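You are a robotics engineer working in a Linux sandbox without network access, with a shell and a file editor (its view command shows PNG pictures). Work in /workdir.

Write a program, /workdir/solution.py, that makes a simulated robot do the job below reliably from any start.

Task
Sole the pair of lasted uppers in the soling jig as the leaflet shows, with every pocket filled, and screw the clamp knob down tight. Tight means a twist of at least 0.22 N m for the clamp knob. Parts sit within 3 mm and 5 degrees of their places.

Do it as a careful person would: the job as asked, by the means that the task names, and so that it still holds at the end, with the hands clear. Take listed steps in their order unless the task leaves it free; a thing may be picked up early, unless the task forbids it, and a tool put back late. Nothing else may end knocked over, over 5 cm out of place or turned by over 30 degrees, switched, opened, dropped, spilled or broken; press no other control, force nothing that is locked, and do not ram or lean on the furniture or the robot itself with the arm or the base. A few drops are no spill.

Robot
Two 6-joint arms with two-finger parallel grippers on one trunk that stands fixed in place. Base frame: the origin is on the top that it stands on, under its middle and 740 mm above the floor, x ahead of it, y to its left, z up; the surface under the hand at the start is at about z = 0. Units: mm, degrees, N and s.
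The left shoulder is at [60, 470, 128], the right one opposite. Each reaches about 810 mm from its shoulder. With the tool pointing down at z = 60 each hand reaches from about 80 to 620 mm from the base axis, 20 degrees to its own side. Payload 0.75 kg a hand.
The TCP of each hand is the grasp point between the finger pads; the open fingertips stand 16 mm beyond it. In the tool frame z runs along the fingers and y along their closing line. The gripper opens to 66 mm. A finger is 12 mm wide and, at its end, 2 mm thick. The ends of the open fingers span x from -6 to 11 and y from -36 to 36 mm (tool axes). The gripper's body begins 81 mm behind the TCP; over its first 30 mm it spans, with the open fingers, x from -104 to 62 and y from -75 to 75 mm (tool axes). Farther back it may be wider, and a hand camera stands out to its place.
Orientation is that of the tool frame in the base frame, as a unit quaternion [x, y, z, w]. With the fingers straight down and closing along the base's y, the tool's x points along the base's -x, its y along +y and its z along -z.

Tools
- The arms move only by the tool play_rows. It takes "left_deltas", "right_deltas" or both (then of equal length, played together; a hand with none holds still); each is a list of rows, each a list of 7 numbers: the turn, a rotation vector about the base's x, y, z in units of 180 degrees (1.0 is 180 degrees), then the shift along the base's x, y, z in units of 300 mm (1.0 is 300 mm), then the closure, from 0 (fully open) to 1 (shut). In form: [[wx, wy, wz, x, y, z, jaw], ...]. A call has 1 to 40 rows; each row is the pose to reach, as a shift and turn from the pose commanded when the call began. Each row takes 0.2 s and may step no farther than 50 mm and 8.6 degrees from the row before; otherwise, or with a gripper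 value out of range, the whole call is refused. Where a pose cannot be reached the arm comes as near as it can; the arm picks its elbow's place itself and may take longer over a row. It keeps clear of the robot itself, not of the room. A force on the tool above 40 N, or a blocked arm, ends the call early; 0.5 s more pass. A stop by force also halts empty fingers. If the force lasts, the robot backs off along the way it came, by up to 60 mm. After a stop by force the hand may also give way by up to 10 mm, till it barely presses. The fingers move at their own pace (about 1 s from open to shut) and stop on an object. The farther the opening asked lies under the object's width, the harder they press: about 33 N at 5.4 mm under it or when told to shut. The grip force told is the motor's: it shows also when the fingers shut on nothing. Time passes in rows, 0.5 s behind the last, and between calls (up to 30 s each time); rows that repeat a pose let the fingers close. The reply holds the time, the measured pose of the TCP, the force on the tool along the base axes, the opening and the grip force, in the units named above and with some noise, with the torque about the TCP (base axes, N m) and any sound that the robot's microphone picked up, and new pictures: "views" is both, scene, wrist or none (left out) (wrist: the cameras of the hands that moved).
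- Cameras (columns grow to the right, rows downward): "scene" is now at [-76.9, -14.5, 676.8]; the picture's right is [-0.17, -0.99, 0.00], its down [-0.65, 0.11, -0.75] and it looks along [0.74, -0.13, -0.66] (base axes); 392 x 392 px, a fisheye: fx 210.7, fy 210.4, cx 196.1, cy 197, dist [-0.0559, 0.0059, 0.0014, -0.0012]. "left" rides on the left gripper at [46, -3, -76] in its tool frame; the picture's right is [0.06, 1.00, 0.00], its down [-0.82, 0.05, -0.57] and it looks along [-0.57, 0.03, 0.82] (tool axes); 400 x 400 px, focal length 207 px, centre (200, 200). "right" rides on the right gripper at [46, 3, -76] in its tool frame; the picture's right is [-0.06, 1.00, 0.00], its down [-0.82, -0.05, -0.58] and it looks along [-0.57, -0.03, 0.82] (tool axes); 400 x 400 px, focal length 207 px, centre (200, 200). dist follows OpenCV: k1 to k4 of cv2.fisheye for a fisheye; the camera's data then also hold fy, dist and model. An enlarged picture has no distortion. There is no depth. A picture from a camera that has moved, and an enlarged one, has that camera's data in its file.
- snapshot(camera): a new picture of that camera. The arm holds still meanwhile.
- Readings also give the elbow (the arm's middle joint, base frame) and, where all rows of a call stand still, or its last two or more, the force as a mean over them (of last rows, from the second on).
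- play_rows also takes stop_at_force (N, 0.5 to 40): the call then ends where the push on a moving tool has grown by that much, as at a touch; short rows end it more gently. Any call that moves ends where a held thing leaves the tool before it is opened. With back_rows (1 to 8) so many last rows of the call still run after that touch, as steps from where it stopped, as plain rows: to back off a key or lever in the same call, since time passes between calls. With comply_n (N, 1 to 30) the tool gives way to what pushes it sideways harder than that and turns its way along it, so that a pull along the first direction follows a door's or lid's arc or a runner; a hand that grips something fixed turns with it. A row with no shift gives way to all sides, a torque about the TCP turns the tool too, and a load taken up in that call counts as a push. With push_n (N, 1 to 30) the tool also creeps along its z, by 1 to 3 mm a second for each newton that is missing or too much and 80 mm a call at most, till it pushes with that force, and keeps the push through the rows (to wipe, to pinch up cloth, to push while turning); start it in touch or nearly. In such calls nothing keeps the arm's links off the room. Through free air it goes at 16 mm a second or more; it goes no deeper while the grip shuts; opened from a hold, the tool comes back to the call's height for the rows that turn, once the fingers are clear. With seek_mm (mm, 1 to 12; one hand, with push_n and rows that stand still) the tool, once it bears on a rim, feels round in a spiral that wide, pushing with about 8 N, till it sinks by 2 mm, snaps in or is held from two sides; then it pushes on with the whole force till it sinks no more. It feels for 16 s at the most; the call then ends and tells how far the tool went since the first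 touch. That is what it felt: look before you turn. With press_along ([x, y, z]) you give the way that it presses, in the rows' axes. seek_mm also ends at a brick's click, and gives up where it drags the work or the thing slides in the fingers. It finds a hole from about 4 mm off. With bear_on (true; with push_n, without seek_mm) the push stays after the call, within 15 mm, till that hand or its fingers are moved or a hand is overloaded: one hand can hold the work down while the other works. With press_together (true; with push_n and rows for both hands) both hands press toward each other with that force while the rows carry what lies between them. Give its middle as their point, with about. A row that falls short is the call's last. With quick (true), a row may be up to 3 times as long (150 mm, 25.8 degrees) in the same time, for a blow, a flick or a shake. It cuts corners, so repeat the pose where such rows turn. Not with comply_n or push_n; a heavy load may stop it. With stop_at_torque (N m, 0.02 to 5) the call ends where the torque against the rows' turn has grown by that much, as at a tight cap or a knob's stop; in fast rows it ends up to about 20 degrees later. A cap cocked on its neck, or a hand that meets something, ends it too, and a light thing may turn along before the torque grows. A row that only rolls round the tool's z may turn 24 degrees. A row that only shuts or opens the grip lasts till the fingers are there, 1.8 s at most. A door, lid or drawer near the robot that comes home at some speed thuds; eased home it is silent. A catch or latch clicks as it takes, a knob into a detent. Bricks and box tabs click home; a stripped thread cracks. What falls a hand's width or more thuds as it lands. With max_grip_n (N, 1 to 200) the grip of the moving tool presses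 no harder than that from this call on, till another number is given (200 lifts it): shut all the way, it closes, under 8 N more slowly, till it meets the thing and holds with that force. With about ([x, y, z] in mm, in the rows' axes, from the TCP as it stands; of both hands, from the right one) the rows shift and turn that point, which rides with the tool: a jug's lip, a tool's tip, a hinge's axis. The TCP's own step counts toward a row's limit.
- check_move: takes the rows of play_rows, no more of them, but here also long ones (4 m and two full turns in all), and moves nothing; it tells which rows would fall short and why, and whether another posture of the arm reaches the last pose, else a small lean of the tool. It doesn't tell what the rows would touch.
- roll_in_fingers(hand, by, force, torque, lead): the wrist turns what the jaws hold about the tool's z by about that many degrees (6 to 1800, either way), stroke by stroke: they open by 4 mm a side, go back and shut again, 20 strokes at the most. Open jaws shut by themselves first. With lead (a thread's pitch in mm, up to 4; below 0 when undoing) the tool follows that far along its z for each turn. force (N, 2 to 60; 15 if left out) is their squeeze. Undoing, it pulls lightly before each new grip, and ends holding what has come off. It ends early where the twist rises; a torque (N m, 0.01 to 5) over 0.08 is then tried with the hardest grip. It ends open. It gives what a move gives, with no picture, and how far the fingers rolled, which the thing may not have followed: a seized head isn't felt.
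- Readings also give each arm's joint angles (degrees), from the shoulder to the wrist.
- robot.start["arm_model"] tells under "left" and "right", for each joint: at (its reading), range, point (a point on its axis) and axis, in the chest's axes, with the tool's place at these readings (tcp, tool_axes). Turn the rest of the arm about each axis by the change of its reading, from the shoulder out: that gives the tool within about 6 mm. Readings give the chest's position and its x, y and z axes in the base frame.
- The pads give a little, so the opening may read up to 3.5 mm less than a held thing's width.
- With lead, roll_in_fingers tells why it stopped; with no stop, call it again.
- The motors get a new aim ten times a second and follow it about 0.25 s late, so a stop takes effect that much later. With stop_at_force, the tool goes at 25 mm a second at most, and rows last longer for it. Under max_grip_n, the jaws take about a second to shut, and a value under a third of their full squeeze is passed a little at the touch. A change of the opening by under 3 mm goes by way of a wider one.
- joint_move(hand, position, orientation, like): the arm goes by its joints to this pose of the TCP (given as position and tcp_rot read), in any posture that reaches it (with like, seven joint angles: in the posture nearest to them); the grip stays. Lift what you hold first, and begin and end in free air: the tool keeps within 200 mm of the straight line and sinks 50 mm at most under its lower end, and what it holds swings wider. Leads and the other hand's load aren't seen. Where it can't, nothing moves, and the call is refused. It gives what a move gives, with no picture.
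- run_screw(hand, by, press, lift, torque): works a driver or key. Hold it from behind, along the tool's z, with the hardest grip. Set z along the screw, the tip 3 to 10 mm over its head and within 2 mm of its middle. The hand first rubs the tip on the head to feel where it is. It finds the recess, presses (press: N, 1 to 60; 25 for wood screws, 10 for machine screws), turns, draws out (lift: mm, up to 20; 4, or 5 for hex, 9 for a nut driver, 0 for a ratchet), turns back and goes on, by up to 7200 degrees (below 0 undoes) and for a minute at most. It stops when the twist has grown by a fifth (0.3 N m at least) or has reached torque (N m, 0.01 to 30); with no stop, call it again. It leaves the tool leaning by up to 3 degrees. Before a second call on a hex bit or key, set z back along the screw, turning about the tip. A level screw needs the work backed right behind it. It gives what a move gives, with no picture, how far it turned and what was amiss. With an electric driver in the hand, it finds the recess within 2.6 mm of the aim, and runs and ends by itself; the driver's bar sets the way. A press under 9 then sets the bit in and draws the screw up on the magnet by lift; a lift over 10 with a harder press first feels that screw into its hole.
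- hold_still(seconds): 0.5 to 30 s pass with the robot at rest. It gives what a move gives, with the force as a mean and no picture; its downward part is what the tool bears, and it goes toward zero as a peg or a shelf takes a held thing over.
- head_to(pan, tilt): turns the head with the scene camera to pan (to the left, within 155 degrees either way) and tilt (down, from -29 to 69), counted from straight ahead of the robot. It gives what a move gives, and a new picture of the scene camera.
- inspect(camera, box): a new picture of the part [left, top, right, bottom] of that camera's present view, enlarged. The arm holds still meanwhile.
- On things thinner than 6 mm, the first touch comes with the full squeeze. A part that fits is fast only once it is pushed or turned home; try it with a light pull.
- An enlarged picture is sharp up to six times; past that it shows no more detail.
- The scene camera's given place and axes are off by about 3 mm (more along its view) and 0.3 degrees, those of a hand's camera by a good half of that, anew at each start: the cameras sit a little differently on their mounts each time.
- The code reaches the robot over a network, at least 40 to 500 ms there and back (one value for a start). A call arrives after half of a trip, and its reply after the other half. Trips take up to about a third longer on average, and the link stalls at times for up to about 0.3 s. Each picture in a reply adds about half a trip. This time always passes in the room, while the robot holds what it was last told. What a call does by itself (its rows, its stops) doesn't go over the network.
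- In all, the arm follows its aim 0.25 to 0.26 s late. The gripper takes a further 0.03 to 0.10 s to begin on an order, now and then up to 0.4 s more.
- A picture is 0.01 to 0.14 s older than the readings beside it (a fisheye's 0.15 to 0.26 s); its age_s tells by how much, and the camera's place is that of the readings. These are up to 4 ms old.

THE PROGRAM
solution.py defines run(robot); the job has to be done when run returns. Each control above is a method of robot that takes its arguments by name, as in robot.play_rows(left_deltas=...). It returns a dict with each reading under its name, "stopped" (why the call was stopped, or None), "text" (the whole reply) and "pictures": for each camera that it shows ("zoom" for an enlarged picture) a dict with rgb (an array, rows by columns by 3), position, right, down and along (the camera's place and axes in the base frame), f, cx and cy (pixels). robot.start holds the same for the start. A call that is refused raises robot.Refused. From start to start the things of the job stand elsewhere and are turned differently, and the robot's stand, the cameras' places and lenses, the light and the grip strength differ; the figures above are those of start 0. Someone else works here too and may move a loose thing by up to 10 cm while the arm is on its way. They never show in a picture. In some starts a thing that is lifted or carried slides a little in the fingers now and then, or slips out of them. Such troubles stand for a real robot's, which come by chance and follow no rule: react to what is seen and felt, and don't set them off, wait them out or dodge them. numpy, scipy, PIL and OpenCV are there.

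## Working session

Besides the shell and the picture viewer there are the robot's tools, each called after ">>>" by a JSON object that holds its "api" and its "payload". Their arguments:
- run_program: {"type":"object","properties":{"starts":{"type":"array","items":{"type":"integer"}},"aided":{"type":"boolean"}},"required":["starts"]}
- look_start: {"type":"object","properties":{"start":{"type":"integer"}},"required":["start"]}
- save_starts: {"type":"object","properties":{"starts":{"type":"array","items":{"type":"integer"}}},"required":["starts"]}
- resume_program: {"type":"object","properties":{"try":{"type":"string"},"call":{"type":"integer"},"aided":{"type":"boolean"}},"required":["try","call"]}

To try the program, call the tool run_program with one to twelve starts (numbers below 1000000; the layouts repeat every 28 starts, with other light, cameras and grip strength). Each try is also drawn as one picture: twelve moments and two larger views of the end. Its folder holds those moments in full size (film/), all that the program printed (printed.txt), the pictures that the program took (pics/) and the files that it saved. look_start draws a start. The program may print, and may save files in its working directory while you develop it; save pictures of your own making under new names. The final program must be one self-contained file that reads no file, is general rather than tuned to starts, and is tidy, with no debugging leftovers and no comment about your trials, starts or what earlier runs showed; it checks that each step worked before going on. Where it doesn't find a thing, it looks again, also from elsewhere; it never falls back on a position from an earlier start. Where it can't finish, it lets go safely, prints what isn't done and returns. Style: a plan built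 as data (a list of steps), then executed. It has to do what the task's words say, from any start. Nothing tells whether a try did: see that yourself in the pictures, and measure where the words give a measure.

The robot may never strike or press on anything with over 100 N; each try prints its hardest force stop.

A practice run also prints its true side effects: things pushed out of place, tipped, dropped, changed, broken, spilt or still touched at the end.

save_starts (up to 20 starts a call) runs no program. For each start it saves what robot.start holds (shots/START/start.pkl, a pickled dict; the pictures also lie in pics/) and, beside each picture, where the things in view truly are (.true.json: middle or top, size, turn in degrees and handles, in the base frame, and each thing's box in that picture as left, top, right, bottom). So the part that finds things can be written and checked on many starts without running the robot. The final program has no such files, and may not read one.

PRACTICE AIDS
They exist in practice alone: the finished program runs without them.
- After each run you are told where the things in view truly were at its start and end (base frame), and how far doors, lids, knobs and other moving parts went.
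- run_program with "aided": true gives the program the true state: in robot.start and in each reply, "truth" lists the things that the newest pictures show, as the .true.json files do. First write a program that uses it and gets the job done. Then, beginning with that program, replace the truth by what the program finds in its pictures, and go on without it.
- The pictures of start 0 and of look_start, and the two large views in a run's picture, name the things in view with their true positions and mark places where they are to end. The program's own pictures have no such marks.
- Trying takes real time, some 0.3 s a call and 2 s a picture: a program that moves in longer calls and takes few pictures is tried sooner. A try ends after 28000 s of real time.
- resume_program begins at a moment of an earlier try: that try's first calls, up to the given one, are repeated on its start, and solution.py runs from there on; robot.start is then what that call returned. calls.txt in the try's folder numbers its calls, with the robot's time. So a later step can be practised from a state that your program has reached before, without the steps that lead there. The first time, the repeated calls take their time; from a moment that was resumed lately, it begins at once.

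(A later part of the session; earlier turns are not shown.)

```bash
cd /workdir && ls && wc -l src/*.py && cp -r src src_028 && cat mk.py && cat ed.py
```

```text
L.py
R.py
S.py
a.py
armobs.pkl
dev.py
ed.py
explib.py
jigobs.pkl
jigobs2.pkl
kin.py
lay
m_arm.py
m_bel.py
m_blk.py
m_c.py
m_cams.py
m_cap.py
m_chk.py
m_chk2.py
m_chk3.py
m_far.py
m_finger.py
m_flush.py
m_fric.py
m_jig.py
m_jig2.py
m_jig3.py
m_leaf.py
m_leaf2.py
m_mid.py
m_miss.py
m_mos.py
m_mount.py
m_one.py
m_out.py
m_out2.py
m_parts.py
m_plan.py
m_ref.py
m_rest.py
m_seat.py
m_st.py
m_stiff.py
m_sur.py
m_sur2.py
m_tap.py
m_tilt.py
m_up2.py
m_up3.py
m_upper.py
m_wall.py
m_wall2.py
m_z.py
mk.py
model_bar.pkl
model_cap.pkl
model_knob.pkl
model_light.pkl
model_midsole.pkl
model_outsole.pkl
model_outsole2.pkl
model_outsole3.pkl
model_pad.pkl
model_shank.pkl
model_upper.pkl
model_upper2.pkl
mont.py
partviews.pkl
pics
runs
shots
solution.py
src
src_021
src_023
start0
t_cal.py
t_col.py
t_dev.py
t_fine.py
t_fric.py
t_prec.py
t_sur.py
x_chk.py
x_knob.py
x_press.py
x_tap.py
  131 src/a_geo.py
  310 src/b_fit.py
  248 src/c_arm.py
  210 src/d_shapes.py
  310 src/e_scene.py
  135 src/f_plan.py
  463 src/g_job.py
 1807 total
import sys,glob
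# mk.py [extra file | python statement]... -> solution.py from src/*.py
s=''.join(open(f).read() for f in sorted(glob.glob('src/*.py')))
import base64
for e in sys.argv[1:]: s+='\nRESUME='+repr(base64.b64encode(open(e,'rb').read()))+'\n' if e.endswith('.pkl') else '\n\n'+(open(e).read() if e.endswith('.py') else e+'\n')
open('solution.py','w').write(s); compile(s,'solution.py','exec'); print(len(s.splitlines()),'lines')
def sub(f,a,b,n=1):
    f='/workdir/src/'+f if '/' not in f and f[1]=='_' and f[0] in 'abcdefgh' else f
    s=open(f).read(); assert s.count(a)>=1,(f,a); open(f,'w').write(s.replace(a,b,n))
def between(f,a,b,new):
    f='/workdir/src/'+f if '/' not in f and f[1]=='_' and f[0] in 'abcdefgh' else f
    s=open(f).read(); i=s.index(a); j=s.index(b,i) if b else len(s); open(f,'w').write(s[:i]+new+s[j:])
```

```bash
cd /workdir && cat src/g_job.py
```

```text
# ---------------------------------------------------------------- the job

Step = namedtuple('Step', 'action name side kind base seat entry', defaults=[None] * 5)
"""Put a part of a kind on the base at the seat (in the base's frame); it is guided over the last entry mm."""


def soling_plan():
    def pocket(side, centre):
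        return shift(centre[0], centre[1] * SIDES[side], MIDSOLE_BED - POCKET_DEPTH)

    def place(side, name, *details):
        return Step('place', f'{side} {name}', side, *details)

    steps = [Step('prepare', 'finding the things')]
    steps += [place(side, 'outsole', OUTSOLE[side], 'jig', shift(2.6, 62 * sign, PLATE_TOP), 6) for side, sign in SIDES.items()]
    steps += [place(side, 'midsole', MIDSOLE[side], f'{side} outsole', shift(z=OUTSOLE_FLOOR), 6) for side in SIDES]
    steps += [place(side, kind.name, kind, f'{side} midsole', pocket(side, centre), POCKET_DEPTH)
              for kind, centre in ((SHANK, SHANK_POCKET), (LIGHT, LIGHT_POCKET)) for side in SIDES]
    steps += [place(side, f'{where} pad', PAD, f'{side} midsole', pocket(side, centre), POCKET_DEPTH)
              for side in SIDES for where, centre in zip(('heel', 'outer', 'inner'), ROUND_POCKETS)]
    steps += [place(side, 'upper', UPPER[side], f'{side} midsole', shift(z=MIDSOLE_BED), 6) for side in SIDES]
    steps += [place(side, 'cap', CAP, f'{side} upper', shift(NECK[0], NECK[1] * sign, CAP_SEAT), NECK_TOP - CAP_SEAT)
              for side, sign in SIDES.items()]
    steps += [Step('place', 'press bar', None, BAR, 'jig', flat(STUD_X, 0, BAR_SEAT, 90), STUD_TOP - BAR_SEAT),
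              Step('place', 'clamp knob', None, KNOB, 'jig', shift(STUD_X, 0, THREAD_START), STUD_TOP - THREAD_START),
              Step('tighten', 'tightening', base='clamp knob'),
              Step('clear_hands', 'clearing the hands')]
    return steps


PLAN = soling_plan()
STROKE, PITCH, TIGHT = 300.0, 1.25, 0.42  # the twist that counts as tight leaves room for the wrist's friction
VANTAGES = ((0, 10, -40), (80, 15, -100), (-60, 22, -60), (-140, 22, -50), (30, 25, -30), (-100, 12, -60), (120, 22, -70),
            (-30, 28, -90), (0, 5, 0), (90, 5, 0), (-90, 5, 0), (180, 5, 0))  # the left hand's yaw, lean and the lean's bearing


def sinks(step):
    """Whether the part goes wholly into a pocket, where the fingertips cannot follow it."""
    return step.entry == step.kind.height


def proud(part, seat):
    """How far the highest point of a part's lower edge stands above its seat."""
    return carry(inv(seat) @ part.pose(), at_height(part.kind.blocks[0][0], 0))[:, 2].max()


class Job:
    """Carries out the steps of the plan."""

    def __init__(self, robot):
        self.robot, self.belief = robot, Belief()
        self.arms = [Arm(robot, side, self.belief) for side in SIDES]
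        self.scene = Scene(robot, self.belief, [step.kind for step in PLAN if step.kind])
        self.placed = {'jig': self.scene.jig}

    # getting about

    def held(self, arm):
        return next((part for part in self.scene.parts if part.known and part.parent is arm), None)

    @staticmethod
    def rest(arm):
        return arm.solve(shift(230, 560 * SIDES[arm.side], 330) @ DOWN)

    def park(self, arm):
        if norm(arm.joints - self.rest(arm)) > 10:
            self.drive(arm, self.rest(arm))

    def drive(self, arm, joints):
        part = self.held(arm)
        points = hand_points(max(arm.gap, FULL_GAP * (1 - arm.closure)))
        if part:
            points = np.vstack([points, carry(part.local(), part.kind.skin)])
        arm.follow(route(arm, self.scene.ground(part), points, joints))

    @staticmethod
    def rise(arm, height):
        """Go straight up; after a stop, this also makes the commanded pose known again."""
        T = arm.pose()
        stages = [raised(arm, T, T[2, 3] + height * share) for share in np.linspace(0.2, 1, 5)]
        arm.follow([joints for joints in stages if joints is not None] or [arm.joints], learn=arm.synced)
        if not arm.synced:
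            arm.jump(arm.joints)

    def travel(self, arm, T, gap=None):
        """Go to T, or as near as the arm reaches, with the other arm out of the way; the fingers go to the gap meanwhile."""
        if gap is not None:
            arm.closure = closure_for(gap)
        for other in self.arms:
            if other is not arm:
                self.park(other)
        joints = raised(arm, T, 0)
        if joints is None:
            raise Trouble('the pose is out of reach')
        self.drive(arm, joints)

    # finding things

    def vantages(self, arm, point, distance):
        """Tool poses, with room all round, from which the hand's camera looks at a point in various ways."""
        sign, ground = SIDES[arm.side], self.scene.ground()
        for yaw, lean, bearing in VANTAGES:
            R = turn('z', sign * bearing) @ turn('y', -lean) @ turn('z', sign * (yaw - bearing)) @ DOWN
            eye = point - distance * carry(R, [-0.2, 0, 0.98])
            T = shift(*(eye - carry(R, arm.mount()[:3, 3]))) @ R
            if arm.slack(arm.solve(T)) >= 0 and ground.room(carry(shift(z=-20) @ T, hand_points(FULL_GAP))) >= 15 and not arm.barred(T):
                yield T

    def nearest_first(self, point):
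        return sorted(self.arms, key=lambda arm: norm(arm.shoulder - point))

    def prepare(self, step):
        scene = self.scene
        for arm in self.arms:
            arm.jump(self.rest(arm))
        views = scene.tiles()
        scene.find_fixtures(views)
        scene.find_parts(views, scene.head_camera, ['head'])
        for arm in self.arms:
            self.calibrate(arm)
        self.search()

    def survey(self):
        """Find the loose parts anew; those that lie elsewhere than before may have fallen, and need a closer look."""
        scene = self.scene
        lying_about = [part for part in scene.loose() if not part.known or part.parent is None]
        before = [(part.kind, part.middle()) for part in lying_about if part.known and not part.unsure]
        for part in lying_about:
            part.known = False
        scene.find_parts(scene.tiles(), scene.head_camera, ['head'])
        self.search()
        for part in lying_about:
            part.unsure = part.known and (part.middle()[2] > 1 or all(
                norm(part.middle() - middle) > 10 for kind, middle in before if kind is part.kind))

    def search(self):
        """Look with the hands' cameras for the parts that the head does not see."""
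        scene = self.scene
        corners = [carry(scene.leaflet.pose(), [110, y, 0]) for y in (-260, 260)]
        others = [np.array([x, y * sign, 0]) for x, y in ((420, 500), (380, 260), (120, 200)) for sign in (-1, 1)]
        for point in corners + [carry(scene.jig.pose(), [0, y, 20]) for y in (-60, 60)] + others:
            if not scene.missing():
                break
            arm = self.nearest_first(point)[0]
            for T in islice(self.vantages(arm, point, 330), 1):
                self.travel(arm, T, FULL_GAP)
                scene.find_parts([arm.view()], lambda view, values: arm.camera(values), arm.groups)

    def examine(self, part):
        """Look from several sides at a part that may lie aslant or on something."""
        T = part.pose() if part.parent else self.scene.ground(part).resting(part.kind, levelled(part.pose()))
        part.put(T, free(4, 6))
        point = part.middle()
        for arm, T in islice(((arm, T) for arm in self.nearest_first(point) for T in self.vantages(arm, point, 210)), 3):
            self.travel(arm, T, FULL_GAP)
            self.observe(arm, [part], search=20)
        if part.middle()[2] < 2.5 and tilt_of(part.pose()) < 200 / part.kind.length:
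            part.put(levelled(part.pose()), lying(1, 1))
        part.unsure = False

    def calibrate(self, arm):
        """Learn the arm's errors from looks at the jig in various postures."""
        jig, count = self.scene.jig, 0
        for T in self.vantages(arm, carry(jig.pose(), [0, 10 * SIDES[arm.side], 10]), 330):
            self.travel(arm, T)
            view = arm.view()
            if not count:
                self.fit_mount(arm, view)
            rolls = [{(arm.groups[0], 5): roll} for roll in ((0,) if count else (-5, 0, 5))]
            fit = self.scene.look(arm, view, [jig], 24 if count else 40, rolls, (10, 5, 3, 2), near=0)
            if fit.score[jig] > 0.5:
                self.belief.accept(fit)
                count += 1
            if count == 5:
                break
        if count < 2:
            raise Trouble(f'the {arm.side} hand does not see the jig')

    def fit_mount(self, arm, view):
        def layout_from(values):
            return [(view, FINGERS[s], inv(arm.mount(values)) @ shift(y=s * arm.gap / 2), True) for s in (-1, 1)]

        depths = [{(arm.groups[2], 2): z} for z in (-6, -3, 0, 3, 6)]
        self.belief.accept(self.belief.fit(arm.groups[2:], layout_from, guesses=depths))

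    def observe(self, arm, focus, search=0, least=0.4):
        """Look at these things with the hand's camera and take in what is seen."""
        view, fits = arm.view(), []
        for reach in sorted({search, 10, 30}):
            fits.append(self.scene.look(arm, view, focus, reach))
            if fits[-1].score[focus[0]] > 0.72:
                break
        fit = max(fits, key=lambda fit: fit.score[focus[0]] - fit.surprise / 100)
        if fit.score[focus[0]] < least:
            raise Trouble(f'the {focus[0].kind.name} is not where it should be')
        self.belief.accept(fit)
        return fit

    def step_back(self, arm):
        """Move the hand so that its camera sees aslant what lies below the fingers."""
        T, ground = arm.pose(), self.scene.ground()
        back = unit(T[:3, 0] * [1, 1, 0])
        for way, lift in ((60, 0), (60, 25), (35, 0)):
            goal = shift(*(way * back)) @ shift(z=lift) @ T
            if arm.slack(arm.solve(goal)) >= 0 and ground.room(carry(goal, hand_points(FULL_GAP))) >= 8:
                return self.travel(arm, goal, FULL_GAP)

    # picking and placing

    def candidates(self, step):
        """The loose parts that suit a step. One that has fallen on something comes first; else each side keeps to its own."""
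        parts = [part for part in self.scene.loose(step.kind) if part.known]
        if not parts:
            raise Trouble(f'no {step.kind.name} is in sight')
        for part in parts:
            if part.unsure:
                self.examine(part)
        count = sum(other.kind is step.kind and other.side == step.side and other.name not in self.placed for other in PLAN)
        perched = [part for part in parts if part.middle()[2] > 2.5]
        return perched or sorted(parts, key=lambda part: -SIDES.get(step.side, 0) * part.pose()[1, 3])[:count]

    def choose(self, step):
        """The part for a step, how to move it, and a spot on the table if it has to be set down on the way."""
        target = shift(z=step.entry + 0.6 - step.kind.grips[0].tips if sinks(step) else 0) @ self.placed[step.base].pose() @ step.seat
        holds = list(product(self.arms, grasps(step.kind)))
        exact = [(arm, grasp) for arm, grasp in holds if grasp.cost < ROUGH]
        options = []
        for part in self.candidates(step):
            ground = self.scene.ground(part)
            places = stations(exact, ground, step.kind, target, step.entry + 6)
            choice = next(permitted(pairings(stations(exact, ground, step.kind, part.pose()), places)), NO_CHOICE)
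            options.append((choice.cost, part, choice, None))
            if choice.cost > 14:
                cost, first_leg, spot = relay(holds, ground, part, places)
                options.append((max(14, cost - 4), part, first_leg, spot))
            if choice.cost < 6:
                break
        cost, *best = min(options, key=lambda option: option[0])
        if cost == np.inf:
            raise Trouble(f'the {step.kind.name} cannot be reached')
        return best

    def pick(self, part, choice):
        arm, grasp, kind = choice.arm, choice.grasp, part.kind

        def goal(height):
            return part.pose() @ shift(z=height) @ turn('z', choice.turn) @ grasp.tool

        room = self.scene.ground(part).room(carry(goal(0), hand_points(grasp.width + 5)))
        above = kind.height + 7 - carry(grasp.tool, hand_points(grasp.width + 12))[:, 2].min()
        self.travel(arm, goal(above + 60), grasp.width + 5 + np.clip(room - 1, 0, 7))
        part.loosen(lying(3, 3))
        self.observe(arm, [part], search=20)
        arm.go(goal(above))
        part.loosen(lying(1, 1))
        self.observe(arm, [part])
        arm.settle(goal(above), 1.5, 4, 2)
        arm.go(goal(1), 4)
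        arm.settle(goal(1), 2.5, 1.4, 2)
        arm.set_gap(0)
        if not grasp.width - 4.5 < arm.gap < grasp.width + 4:
            raise Trouble(f'the fingers did not close on the {kind.name}')
        found, pivot = inv(arm.pose()) @ part.pose() @ turn('z', choice.turn), grasp.tool @ shift(*FINGERTIP.mean(0))
        miss = untwist(inv(pivot) @ grasp.tool @ found @ pivot) * [1, 0, 1, 0.5, 1, 0]
        about = np.clip(kind.length / 60, 0.7, 2)
        part.put(inv(grasp.tool) @ pivot @ twist(miss) @ inv(pivot), [1.2, 0.7, 1.2, about, about, about], arm, pivot)
        part.width = grasp.width
        arm.go(shift(z=25) @ arm.pose(), 8)

    def lay_down(self, part, spot):
        """Set a held part on the table, and let go."""
        arm = part.parent
        goal = spot @ inv(part.local())
        self.travel(arm, shift(z=30) @ goal)
        arm.go(shift(z=-4) @ goal, 4, learn=False)
        arm.set_gap(part.width + 9)
        part.put(spot, lying(2, 2))
        self.rise(arm, 45)

    def insert(self, part, choice, step):
        """Work a held part into its seat, and let go."""
        arm, base, entry = choice.arm, self.placed[step.base], step.entry
        seat = step.seat @ turn('z', choice.place_turn)

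        def goal(height):
            return shift(z=height) @ base.pose() @ seat @ inv(part.local())

        def observe(slide):
            part.loosen(free(slide, slide * part.kind.length / 100))
            self.observe(arm, [part, base])

        self.travel(arm, goal(entry + 30))
        if base is not self.scene.jig:
            base.loosen(lying(0.3, 0.3))
        observe(1.0)
        lead = np.zeros(3)
        for attempt in range(8):
            arm.go(goal(entry + 5), 8)
            observe(0.5)
            stop = entry - carry(inv(part.local()), FINGERTIP)[:, 2].min() if sinks(step) else 0.0
            heights = entry + 2, max(entry - 6, stop - 1), stop - 2.5
            arm.wiggle_in(*(shift(*lead) @ goal(height) for height in heights), min(1.6 + 0.2 * attempt, 2.2), 3 if stop else 4)
            observe(0.0 if stop else 0.5)
            miss = (part.pose() - base.pose() @ seat)[:3, 3]
            print('   miss', untwist(inv(base.pose() @ seat) @ part.pose()).round(1), 'proud', round(miss[2] - stop if stop else proud(part, base.pose() @ seat), 1), 'stop', round(stop, 1), arm.force)
            if stop and np.hypot(max(miss[2] - stop, 0) / 2.0, norm(miss[:2]) / 2.2) < 1:
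                break
            if not stop and proud(part, base.pose() @ seat) < 0.52 * entry:
                break
            lead[:2] -= np.clip(0.5 * miss[:2], -1.5, 1.5)
        else:
            raise Trouble(f'the {part.kind.name} does not go into its place')
        arm.set_gap(part.width + 5)
        part.put(seat, [0.6, 0.6, 2.5, 2, 2, 1.5], base)
        part.unsure = True

    def check_by_touch(self, part, choice):
        """Press a part down into its pocket with the fingertips, which must then be level with the pocket's rim."""
        arm, base, kind = choice.arm, part.parent, part.kind

        def goal(height):
            return base.pose() @ part.before @ shift(z=kind.height - kind.grips[0].tips + height) @ choice.grasp.tool

        arm.go(goal(14), 6)
        arm.set_gap(1)
        for attempt in range(3):
            arm.wiggle_in(goal(7), goal(2), goal(-2.5), 1.0 + 0.6 * attempt, 3 + attempt)
            height = carry(inv(base.pose() @ part.before) @ arm.pose(), FINGERTIP)[:, 2].min() - kind.height
            print('   touch', round(height, 1), arm.force)
            arm.go(goal(20), 8)
            if -5 < height < 2.0:
                return
        raise Trouble(f'the {kind.name} is not flush with its pocket')

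    def check_by_sight(self, part, choice, step):
        arm = choice.arm
        self.rise(arm, 30)
        self.step_back(arm)
        self.observe(arm, [part], least=0.3)
        print('   rests', self.belief[part.name].round(1), round(proud(part, part.parent.pose() @ part.before), 1))
        if proud(part, part.parent.pose() @ part.before) > max(4.0, 0.3 * step.entry):
            raise Trouble(f'the {part.kind.name} is not down in its place')

    def place(self, step):
        part, choice, spot = self.choose(step)
        if spot is not None:
            self.pick(part, choice)
            self.lay_down(part, spot @ turn('z', choice.place_turn))
            part, choice, spot = self.choose(step)
            if spot is not None:
                raise Trouble(f'the {step.kind.name} still lies awkwardly')
        self.pick(part, choice)
        self.insert(part, choice, step)
        if sinks(step):
            self.check_by_touch(part, choice)
        else:
            self.check_by_sight(part, choice, step)
        part.put(part.before @ twist(self.belief[part.name] * [1, 1, 0, 0, 0, 1]), [0.4, 0.4, 0.2, 0.1, 0.1, 0.3], part.parent)
        part.done, self.placed[step.name] = True, part

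    # tightening

    def wrench(self, knob):
        """The arm and the tool's pose, in the knob's frame, from which the last joint has a long stroke about its axis."""
        for lean in range(9):
            for arm in self.nearest_first(knob.middle()):
                way = carry(inv(knob.pose()), arm.shoulder)
                tool = shift(z=11) @ turn('z', np.degrees(np.arctan2(way[1], way[0]))) @ turn('y', lean) @ DOWN @ shift(z=-11)
                if min(arm.slack(arm.solve(shift(z=z) @ knob.pose() @ tool @ turn('z', 90))) for z in (0, 10)) >= 2:
                    roll = arm.solve(knob.pose() @ tool)[5] * arm.sense[5]
                    return arm, tool @ turn('z', -STROKE / 2 - roll)
        raise Trouble('the knob is out of reach')

    def tighten(self, step):
        knob = self.placed[step.base]
        arm, tool = self.wrench(knob)
        print('  wrench', arm.side, np.degrees(np.arccos(-tool[2, 2])))
        width = knob.width
        self.travel(arm, shift(z=22) @ knob.pose() @ tool, width + 12)
        total = 0
        for stroke in range(14):
            knob.loosen([0, 0, 0.5, 0, 0, 0])
            self.observe(arm, [knob], least=0.3)
            arm.go(knob.pose() @ tool, 4)
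            arm.settle(knob.pose() @ tool, 1.2, 1.5, 3)
            arm.set_gap(0)
            if not width - 4.5 < arm.gap < width + 2.5:
                raise Trouble('the fingers did not close on the knob')
            first, tight = arm.joints[5], False
            try:
                arm.roll(STROKE, 6, stop_at_torque=0.12)
            except Trouble:
                print('   stop at', total + abs(arm.joints[5] - first), arm.twist)
                for _ in range(60):
                    if arm.twist > TIGHT or arm.joints[5] * arm.sense[5] > 168:
                        break
                    arm.roll(3, 1.5)
                    print(f'   tw {abs(arm.joints[5] - first):.1f} lag {abs(arm.aim[5] - arm.joints[5]):.1f} {arm.twist:.2f} gap {arm.gap}')
                tight = arm.twist > TIGHT
            turned = abs(arm.joints[5] - first)
            total += turned
            print('   stroke', round(total), round(arm.twist, 2), (arm.pose()[:3, 3] - knob.pose()[:3, 3]).round(1), knob.pose()[2, 3].round(1))
            arm.set_gap(width + 12)
            knob.before = shift(z=-PITCH * turned / 360) @ knob.before
            if tight:
                self.rise(arm, 30)
                self.step_back(arm)
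                knob.loosen([0, 0, 2, 0, 0, 0])
                self.observe(arm, [knob], least=0.3)
                print('   tight', knob.pose()[2, 3].round(1))
                self.placed[step.name] = knob
                return
            if not arm.synced:
                self.rise(arm, 30)
            arm.follow(between(arm, arm.joints, arm.solve(shift(z=4) @ knob.pose() @ tool)))
        raise Trouble('the knob does not get tight')

    # when something goes wrong

    def empty_hand(self, arm):
        """Get a hand empty and up in free air, from whatever state."""
        part = self.held(arm)
        if part and arm.gap < part.width - 5:
            part.known, part = False, None
        if not part and arm.closure == 1:
            arm.set_gap(arm.gap + 8)
        if arm.pose()[2, 3] < 200 or not arm.synced:
            self.rise(arm, 45)
        if part:
            ground, points = self.scene.ground(part), hand_points(part.width + 9)
            spots = [spot @ turn('z', t) for spot in free_spots(ground, part.kind, (220, 0.5 * arm.shoulder[1])) for t in part.kind.turns]
            self.lay_down(part, min(spots, key=lambda spot: station_cost(arm, ground, points, spot @ inv(part.local()), 30)))

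    def clear_hands(self, step=None):
        for arm in self.arms:
            self.empty_hand(arm)
        for arm in self.arms:
            self.park(arm)

    def carry_out(self, step):
        """Do a step; after a mishap, take stock and begin it again."""
        for attempt in range(6):
            try:
                if attempt and self.scene.leaflet.known:
                    self.clear_hands()
                    self.survey()
                getattr(self, step.action)(step)
                return True
            except (Trouble, self.robot.Refused) as trouble:
                print(f'{step.name}: {trouble}')
        return False


def run(robot):
    job = Job(robot)
    for number, step in enumerate(PLAN):
        if not job.carry_out(step):
            print('Not done:', ', '.join(step.name for step in PLAN[number:-1]))
            if job.scene.leaflet.known:
                job.carry_out(PLAN[-1])
            return
```

```bash
cd /workdir && cat src/a_geo.py src/b_fit.py
```

```text
from collections import namedtuple
from functools import cache
from itertools import cycle, islice, product

import cv2
import numpy as np
from scipy.optimize import linprog
from scipy.spatial import ConvexHull
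from scipy.spatial.transform import Rotation


# ---------------------------------------------------------------- geometry (mm; poses are 4 x 4)

def pose(p=(0, 0, 0), R=None):
    T = np.eye(4)
    T[:3, 3] = p
    if R is not None:
        T[:3, :3] = R
    return T


def turn(axis, degrees):
    c, s = np.cos(np.radians(degrees)), np.sin(np.radians(degrees))
    i, j = {'x': (1, 2), 'y': (2, 0), 'z': (0, 1)}[axis]
    T = np.eye(4)
    T[i, i], T[i, j], T[j, i], T[j, j] = c, -s, s, c
    return T


def shift(x=0.0, y=0.0, z=0.0):
    return pose((x, y, z))


def flat(x, y, z, yaw):
    return shift(x, y, z) @ turn('z', yaw)


def twist(v):
    """The pose of a shift (mm) and a rotation vector (degrees)."""
    return pose(v[:3], cv2.Rodrigues(np.radians(np.asarray(v[3:6], float)))[0])


def untwist(T):
    return np.r_[T[:3, 3], Rotation.from_matrix(T[:3, :3]).as_rotvec(degrees=True)]


def inv(T):
    return np.linalg.inv(T)


def carry(T, points):
    return np.asarray(points, float) @ T[:3, :3].T + T[:3, 3]


def yaw_of(T):
    return np.degrees(np.arctan2(T[1, 0], T[0, 0]))


def levelled(T):
    return flat(*T[:2, 3], 0, yaw_of(T))


def tilt_of(T):
    return np.degrees(np.arccos(np.clip(T[2, 2], -1, 1)))


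def wrap(degrees, period=360.0):
    return (degrees + period / 2) % period - period / 2


def norm(v):
    return np.linalg.norm(v, axis=-1)


def unit(v):
    return v / (norm(v)[..., None] + 1e-12)


def circle(radius, count=24, x=0.0, y=0.0):
    a = np.arange(count) * 2 * np.pi / count
    return np.c_[x + radius * np.cos(a), y + radius * np.sin(a)]


def rectangle(length, width, x=0.0, y=0.0):
    return np.array([[1, -1], [1, 1], [-1, 1], [-1, -1]]) * [length / 2, width / 2] + [x, y]


def at_height(outline, z):
    return np.c_[outline, np.full(len(outline), float(z))]


def prism(outline, low, high):
    return np.vstack([at_height(outline, low), at_height(outline, high)])


def grown(outline, by):
    """A closed anticlockwise outline, moved outward."""
    along = unit(np.roll(outline, -1, 0) - outline)
    out = np.c_[along[:, 1], -along[:, 0]]
    mitre = out + np.roll(out, 1, 0)
    return outline + by * mitre / np.sum(mitre * out, 1)[:, None]


def oval(length, width, squareness, x=0.0, count=24):
    c = circle(1.0, count)
    return np.sign(c) * np.abs(c) ** (2 / squareness) * [length / 2, width / 2] + [x, 0]


def mirrored(points):
    """The same outline or line on the other side of the x axis, running the same way round."""
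    points = np.array(points, float)[::-1]
    points[:, 1] *= -1
    return points


def band(outer, inner):
    return np.vstack([outer, outer[:1], inner[:1], inner[::-1]])


def bevelled(outline, height, bevel):
    return np.vstack([prism(outline, bevel, height - bevel), prism(grown(outline, -bevel), 0, height)])


def skin(corners, spacing):
    """Points all over the convex hull of these corners."""
    points = []
    for a, b, c in corners[ConvexHull(corners, qhull_options='QJ').simplices]:
        n = int(max(norm(b - a), norm(c - a), norm(c - b)) / spacing) + 1
        points += [a + (b - a) * i / n + (c - a) * j / n for i in range(n + 1) for j in range(n + 1 - i)]
    _, first = np.unique(np.round(np.array(points) / spacing), axis=0, return_index=True)
    return np.vstack([corners, np.array(points)[first]])


# ---------------------------------------------------------------- fitting shapes to the edges in pictures

class Shape:
    """Corner points, with the convex pieces, marked lines and solids that are made of them.

    A look is a colour weighting that rises from the inside of an edge to its outside.
    """

    def __init__(self, margin=1.5):
        self.margin = margin
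        self.points = np.zeros((0, 3))
        self.pieces, self.lines, self.solids = [], [], []

    def _keep(self, points):
        first = len(self.points)
        self.points = np.vstack([self.points, points])
        return np.arange(first, len(self.points))

    def piece(self, points, look, either=False, group=None, weight=1.0):
        """A convex piece whose silhouette shows; the pieces of a group have one silhouette."""
        self.pieces.append((self._keep(points), look, either, group, weight))
        return self

    def line(self, points, look, either=False, weight=1.0, closed=True):
        """An edge that runs anticlockwise round its inside; a closed one shows only from above."""
        index = self._keep(points)
        self.lines.append((np.r_[index, index[0]] if closed else index, look, either, weight))
        return self

    def solid(self, points):
        """A convex body that hides what lies behind it."""
        self.solids.append(np.unique(ConvexHull(points).equations.round(4), axis=0))
        return self


class View:
    """A picture without distortion, and its camera's pose as given."""

    def __init__(self, picture):
        self.rgb = picture['rgb'].astype(np.float32)
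        self.f = float(picture['f'])
        self.centre = np.array([picture['cx'], picture['cy']], float) - 0.5
        axes = np.array([picture['right'], picture['down'], picture['along']]).T
        self.given = pose(picture['position'], Rotation.from_matrix(axes).as_matrix())
        self.size = np.array(self.rgb.shape[1::-1])

    def pixels(self, points):
        return self.centre + self.f * points[:, :2] / np.maximum(points[:, 2:], 1.0)

    def rays(self, pixels):
        return np.c_[(np.atleast_2d(pixels) - self.centre) / self.f, np.ones(len(np.atleast_2d(pixels)))]

    def colours(self, pixels):
        maps = pixels.astype(np.float32).reshape(len(pixels), -1, 2)
        found = cv2.remap(self.rgb, maps, None, cv2.INTER_LINEAR, borderMode=cv2.BORDER_REPLICATE)
        return found.reshape(*pixels.shape[:-1], 3)


def hidden(points, shape, T, margin):
    """Which points (camera frame) lie behind the solids of a shape at T."""
    back = inv(T)
    eye, ends = back[:3, 3], carry(back, points)
    result = np.zeros(len(points), bool)
    for planes in shape.solids:
        start = planes[:, :3] @ eye + planes[:, 3] - margin
        rate = (ends - eye) @ planes[:, :3].T
        meet = -start / np.where(np.abs(rate) < 1e-9, 1e-9, rate)
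        enter = np.where(rate < 0, meet, 0).max(1)
        leave = np.where(rate >= 0, meet, 1).min(1)
        result |= np.maximum(enter, 0) < np.minimum(leave, 1)
    return result


class Edges:
    """Sample points on the edges that a shape at T (camera frame) shows in a view."""

    def __init__(self, view, shape, T, covers, spacing=4.0):
        seen = carry(T, shape.points)
        flat_points = view.pixels(seen)
        spans, unions = [], {}
        for index, look, either, group, weight in shape.pieces:
            if seen[index, 2].min() < 12:
                continue
            ring = index[cv2.convexHull(flat_points[index].astype(np.float32), returnPoints=False).ravel()]
            if weight:
                spans.append((np.r_[ring, ring[0]], 1.0, look, either, group, weight))
            if group:
                mask = unions.setdefault(group, np.zeros(view.size[::-1], np.uint8))
                cv2.fillConvexPoly(mask, np.round(flat_points[ring] * 16).astype(np.int32), 1, shift=4)
        eye_height = inv(T)[2, 3]
        for index, look, either, weight in shape.lines:
            if index[0] != index[-1] or eye_height > shape.points[index, 2].max():
                spans.append((index, -1.0, look, either, None, weight))
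        parts = [self._sample(view, seen, flat_points, span, unions, spacing) for span in spans]
        table = np.vstack(parts) if parts else np.zeros((0, 12))
        first, second, share = table[:, 0].astype(int), table[:, 1].astype(int), table[:, 2:3]
        points = seen[first] * (1 - share) + seen[second] * share
        keep = np.ones(len(table), bool)
        for other, where, margin in covers:
            keep &= ~hidden(points, other, where, margin)
        table = table[keep]
        self.first, self.second, self.share = first[keep], second[keep], share[keep]
        self.pixels, self.normals, self.looks = table[:, 3:5], table[:, 5:7], table[:, 7:10]
        self.either, self.weights = table[:, 10] > 0, table[:, 11]
        self.view, self.points = view, self.among(shape.points)

    @staticmethod
    def _sample(view, seen, flat_points, span, unions, spacing):
        ring, side, look, either, group, weight = span
        a, b = ring[:-1], ring[1:]
        ahead = (seen[a, 2] > 12) & (seen[b, 2] > 12)
        a, b = a[ahead], b[ahead]
        step = flat_points[b] - flat_points[a]
        lengths = norm(step)
        ends = np.cumsum(lengths)
        if not len(ends) or ends[-1] < 2 * spacing:
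            return np.zeros((0, 12))
        marks = np.arange(spacing / 2, ends[-1], spacing)
        k = np.searchsorted(ends, marks)
        t = 1 - (ends[k] - marks) / np.maximum(lengths[k], 1e-9)
        pixels = flat_points[a[k]] + t[:, None] * step[k]
        normals = side * unit(np.c_[step[k, 1], -step[k, 0]])
        share = t * seen[a[k], 2] / (t * seen[a[k], 2] + (1 - t) * seen[b[k], 2])
        table = np.c_[a[k], b[k], share, pixels, normals, np.tile([*look, either, weight], (len(k), 1))]
        table = table[np.all((pixels > 3) & (pixels < view.size - 4), 1)]
        if group:
            beyond = np.round(table[:, 3:5] + 2.0 * table[:, 5:7]).astype(int)
            table = table[unions[group][beyond[:, 1], beyond[:, 0]] == 0]
        return table

    def __len__(self):
        return len(self.pixels)

    def among(self, points):
        return points[self.first] * (1 - self.share) + points[self.second] * self.share

    def offsets(self, T, points=None):
        """How far the samples have moved outward, in pixels, if the shape is at T."""
        moved = self.view.pixels(carry(T, self.points if points is None else points))
        return np.sum((moved - self.pixels) * self.normals, 1)

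    def scan(self, reach):
        """Find the candidate edges along each sample's normal: their offsets and strengths."""
        steps = np.arange(-reach - 2, reach + 3.0)
        across = np.c_[-self.normals[:, 1], self.normals[:, 0]]
        grid = self.pixels[:, None] + steps[:, None] * self.normals[:, None]
        colours = sum(self.view.colours(grid + side * across[:, None]) for side in (-1, 0, 1)) / 3
        value = np.einsum('nsc,nc->ns', colours, self.looks)
        slope = value[:, 2:] - value[:, :-2]
        slope = np.where(self.either[:, None], np.abs(slope), slope)
        left, mid, right = slope[:, :-2], slope[:, 1:-1], slope[:, 2:]
        peak = (mid > left) & (mid >= right)
        self.found = steps[2:-2] + np.where(peak, (right - left) / np.maximum(4 * mid - 2 * left - 2 * right, 1e-6), 0)
        level = colours.max(2)
        contrast = mid / (np.maximum(level[:, 4:], level[:, :-4]) + 30)
        self.strength = np.where(peak, np.clip((contrast - 0.02) / 0.12, 0, 1) + 0.3 * np.clip(contrast, 0, 1), 0)

    def choose(self, offsets, spread):
        """The likeliest candidate for each sample, and how much it counts."""
        score = self.strength * np.exp(-0.5 * ((self.found - offsets[:, None]) / spread) ** 2)
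        best = score.argmax(1)
        rows = np.arange(len(best))
        return self.found[rows, best], np.minimum(score[rows, best], 1.0)

    def vote(self, reach):
        """The shift of the whole pattern within the picture that meets the most edges, and its score."""
        pad = reach + 2
        smooth = cv2.GaussianBlur(self.view.rgb, (0, 0), 1.3)
        level = cv2.dilate(smooth.max(2), np.ones((5, 5), np.uint8))[..., None] + 30
        slopes = [np.pad(np.gradient(smooth, axis=a) / level, ((pad, pad), (pad, pad), (0, 0))) for a in (1, 0)]
        total = np.zeros((2 * reach + 1,) * 2)
        for (u, v), n, look, either in zip(np.round(self.pixels).astype(int) + pad, self.normals, self.looks, self.either):
            window = np.s_[v - reach:v + reach + 1, u - reach:u + reach + 1]
            slope = (n[0] * slopes[0][window] + n[1] * slopes[1][window]) @ look
            total += np.tanh((np.abs(slope) * 0.6 if either else np.maximum(slope, 0)) / 0.05)
        v, u = np.unravel_index(total.argmax(), total.shape)
        return np.array([u - reach, v - reach], float), total.max() / max(len(self), 1)


def edges_in(layout, spacing=4.0):
    """The edges of every tracked shape. A layout lists (view, shape, pose in the camera frame, tracked)."""
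    return [Edges(view, shape, T, [(s, W, s.margin) for v, s, W, _ in layout if v is view and s is not shape], spacing)
            for view, shape, T, tracked in layout if tracked]


def tracked_poses(layout):
    return [T for _, _, T, tracked in layout if tracked]


def linearise(layout_of, x, edges):
    """The change of each sample's pixel position with the unknowns."""
    def pixels(values):
        return np.vstack([e.view.pixels(carry(T, e.points)) for e, T in zip(edges, tracked_poses(layout_of(values)))])
    base = pixels(x)
    return np.stack([(pixels(x + step) - base) / 0.01 for step in 0.01 * np.eye(len(x))], 2)


def coarse_fit(layout_of, x, information, reach):
    """Move the unknowns so that the first tracked shape lies where its pattern fits best."""
    edges = edges_in(layout_of(x), 6.0)[:1]
    if len(edges[0]) < 6:
        return x, 0.0
    offset, score = edges[0].vote(reach)
    J = linearise(layout_of, x, edges).reshape(-1, len(x))
    weight = 10.0 / len(edges[0])
    wanted = np.tile(offset, len(edges[0]))
    return x + np.linalg.solve(weight * J.T @ J + information, weight * J.T @ wanted), score


class Fit:
    """The unknowns that lay the tracked shapes on their edges, given a prior round zero."""

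    NOISE = 1.0

    def __init__(self, layout_of, x, information, reaches=(8, 4, 2)):
        for reach in reaches:
            edges = edges_in(layout_of(x))
            J = np.einsum('nk,nkj->nj', np.vstack([e.normals for e in edges]), linearise(layout_of, x, edges))
            cuts = np.cumsum([len(e) for e in edges])[:-1]
            trust = np.concatenate([e.weights for e in edges]) / self.NOISE ** 2
            step = np.zeros(len(x))
            for e in edges:
                if len(e):
                    e.scan(reach + 1)
            for spread in np.geomspace(reach * 0.6, max(0.7, reach * 0.2), 6):
                picks = [e.choose(o, spread) if len(e) else (o, o) for e, o in zip(edges, np.split(J @ step, cuts))]
                found, weight = (np.concatenate(column) for column in zip(*picks))
                weighted = J.T * (weight * trust / max(1.0, spread))
                step = np.linalg.solve(weighted @ J + information, weighted @ found - information @ x)
            x = x + step
        self.x, self.edges, self.picks = x, edges, picks
        self.evidence = weighted @ J
        self.covariance = np.linalg.inv(self.evidence + information)
        self.counts = [len(e) for e in edges]
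        self.scores = [float(np.average(w, weights=e.weights)) if len(e) else 0.0 for e, (_, w) in zip(edges, picks)]
        self.merit = np.dot(self.scores, self.counts) / max(sum(self.counts), 1)


def prior(*deviations):
    return np.diag(1.0 / np.square(np.concatenate([np.atleast_1d(d) for d in deviations]).astype(float)))


class Belief:
    """Named groups of unknowns with one joint Gaussian estimate."""

    def __init__(self):
        self.mean, self.covariance, self.index = np.zeros(0), np.zeros((0, 0)), {}

    def __getitem__(self, name):
        return self.mean[self.index[name]]

    def reset(self, name, deviations):
        if name not in self.index:
            self.index[name] = np.arange(len(self.mean), len(self.mean) + len(deviations))
            self.mean = np.pad(self.mean, (0, len(deviations)))
            self.covariance = np.pad(self.covariance, (0, len(deviations)))
        self.fade(name, 0.0, deviations)

    def fade(self, name, kept, deviations):
        """Let a group forget what it knew, down to the kept share."""
        i = self.index[name]
        self.mean[i] *= kept
        self.covariance[i] *= kept
        self.covariance[:, i] *= kept
        self.covariance[i, i] += (1 - kept ** 2) * np.square(deviations)

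    def loosen(self, name, deviations):
        i = self.index[name]
        self.covariance[i, i] += np.square(deviations)

    def deviation(self, name):
        return np.sqrt(np.diag(self.covariance)[self.index[name]])

    def fit(self, names, layout_from, reaches=(8, 4, 2), search=0, guesses=({},)):
        """Fit these groups to pictures; layout_from takes their values. The belief stays as it is.

        Each guess maps (group, place) to a first offset; the best of the fits that begin there is given.
        """
        index = np.concatenate([self.index[n] for n in names])
        known = {n: self.mean[i] for n, i in self.index.items()}
        cuts = np.cumsum([len(self.index[n]) for n in names])[:-1]
        information = np.linalg.inv(self.covariance[np.ix_(index, index)])

        def values(x):
            return {**known, **dict(zip(names, np.split(self.mean[index] + x, cuts)))}

        def layout_of(x):
            return layout_from(values(x))

        def fit_from(guess):
            x = np.zeros(len(index))
            for (name, place), offset in guess.items():
                x[index == self.index[name][place]] = offset
            if search:
                x, _ = coarse_fit(layout_of, x, information, search)
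            fit = Fit(layout_of, x, information, reaches)
            fit.index, fit.information, fit.values = index, information, values(fit.x)
            fit.surprise = float(np.sqrt(fit.x @ information @ fit.x))
            return fit

        return max(map(fit_from, guesses), key=lambda fit: fit.merit - fit.surprise / 100)

    def accept(self, fit):
        gain = self.covariance[:, fit.index] @ fit.information
        self.mean = self.mean + gain @ fit.x
        change = self.covariance[np.ix_(fit.index, fit.index)] - fit.covariance
        self.covariance = self.covariance - gain @ change @ gain.T
        self.covariance = (self.covariance + self.covariance.T) / 2
```

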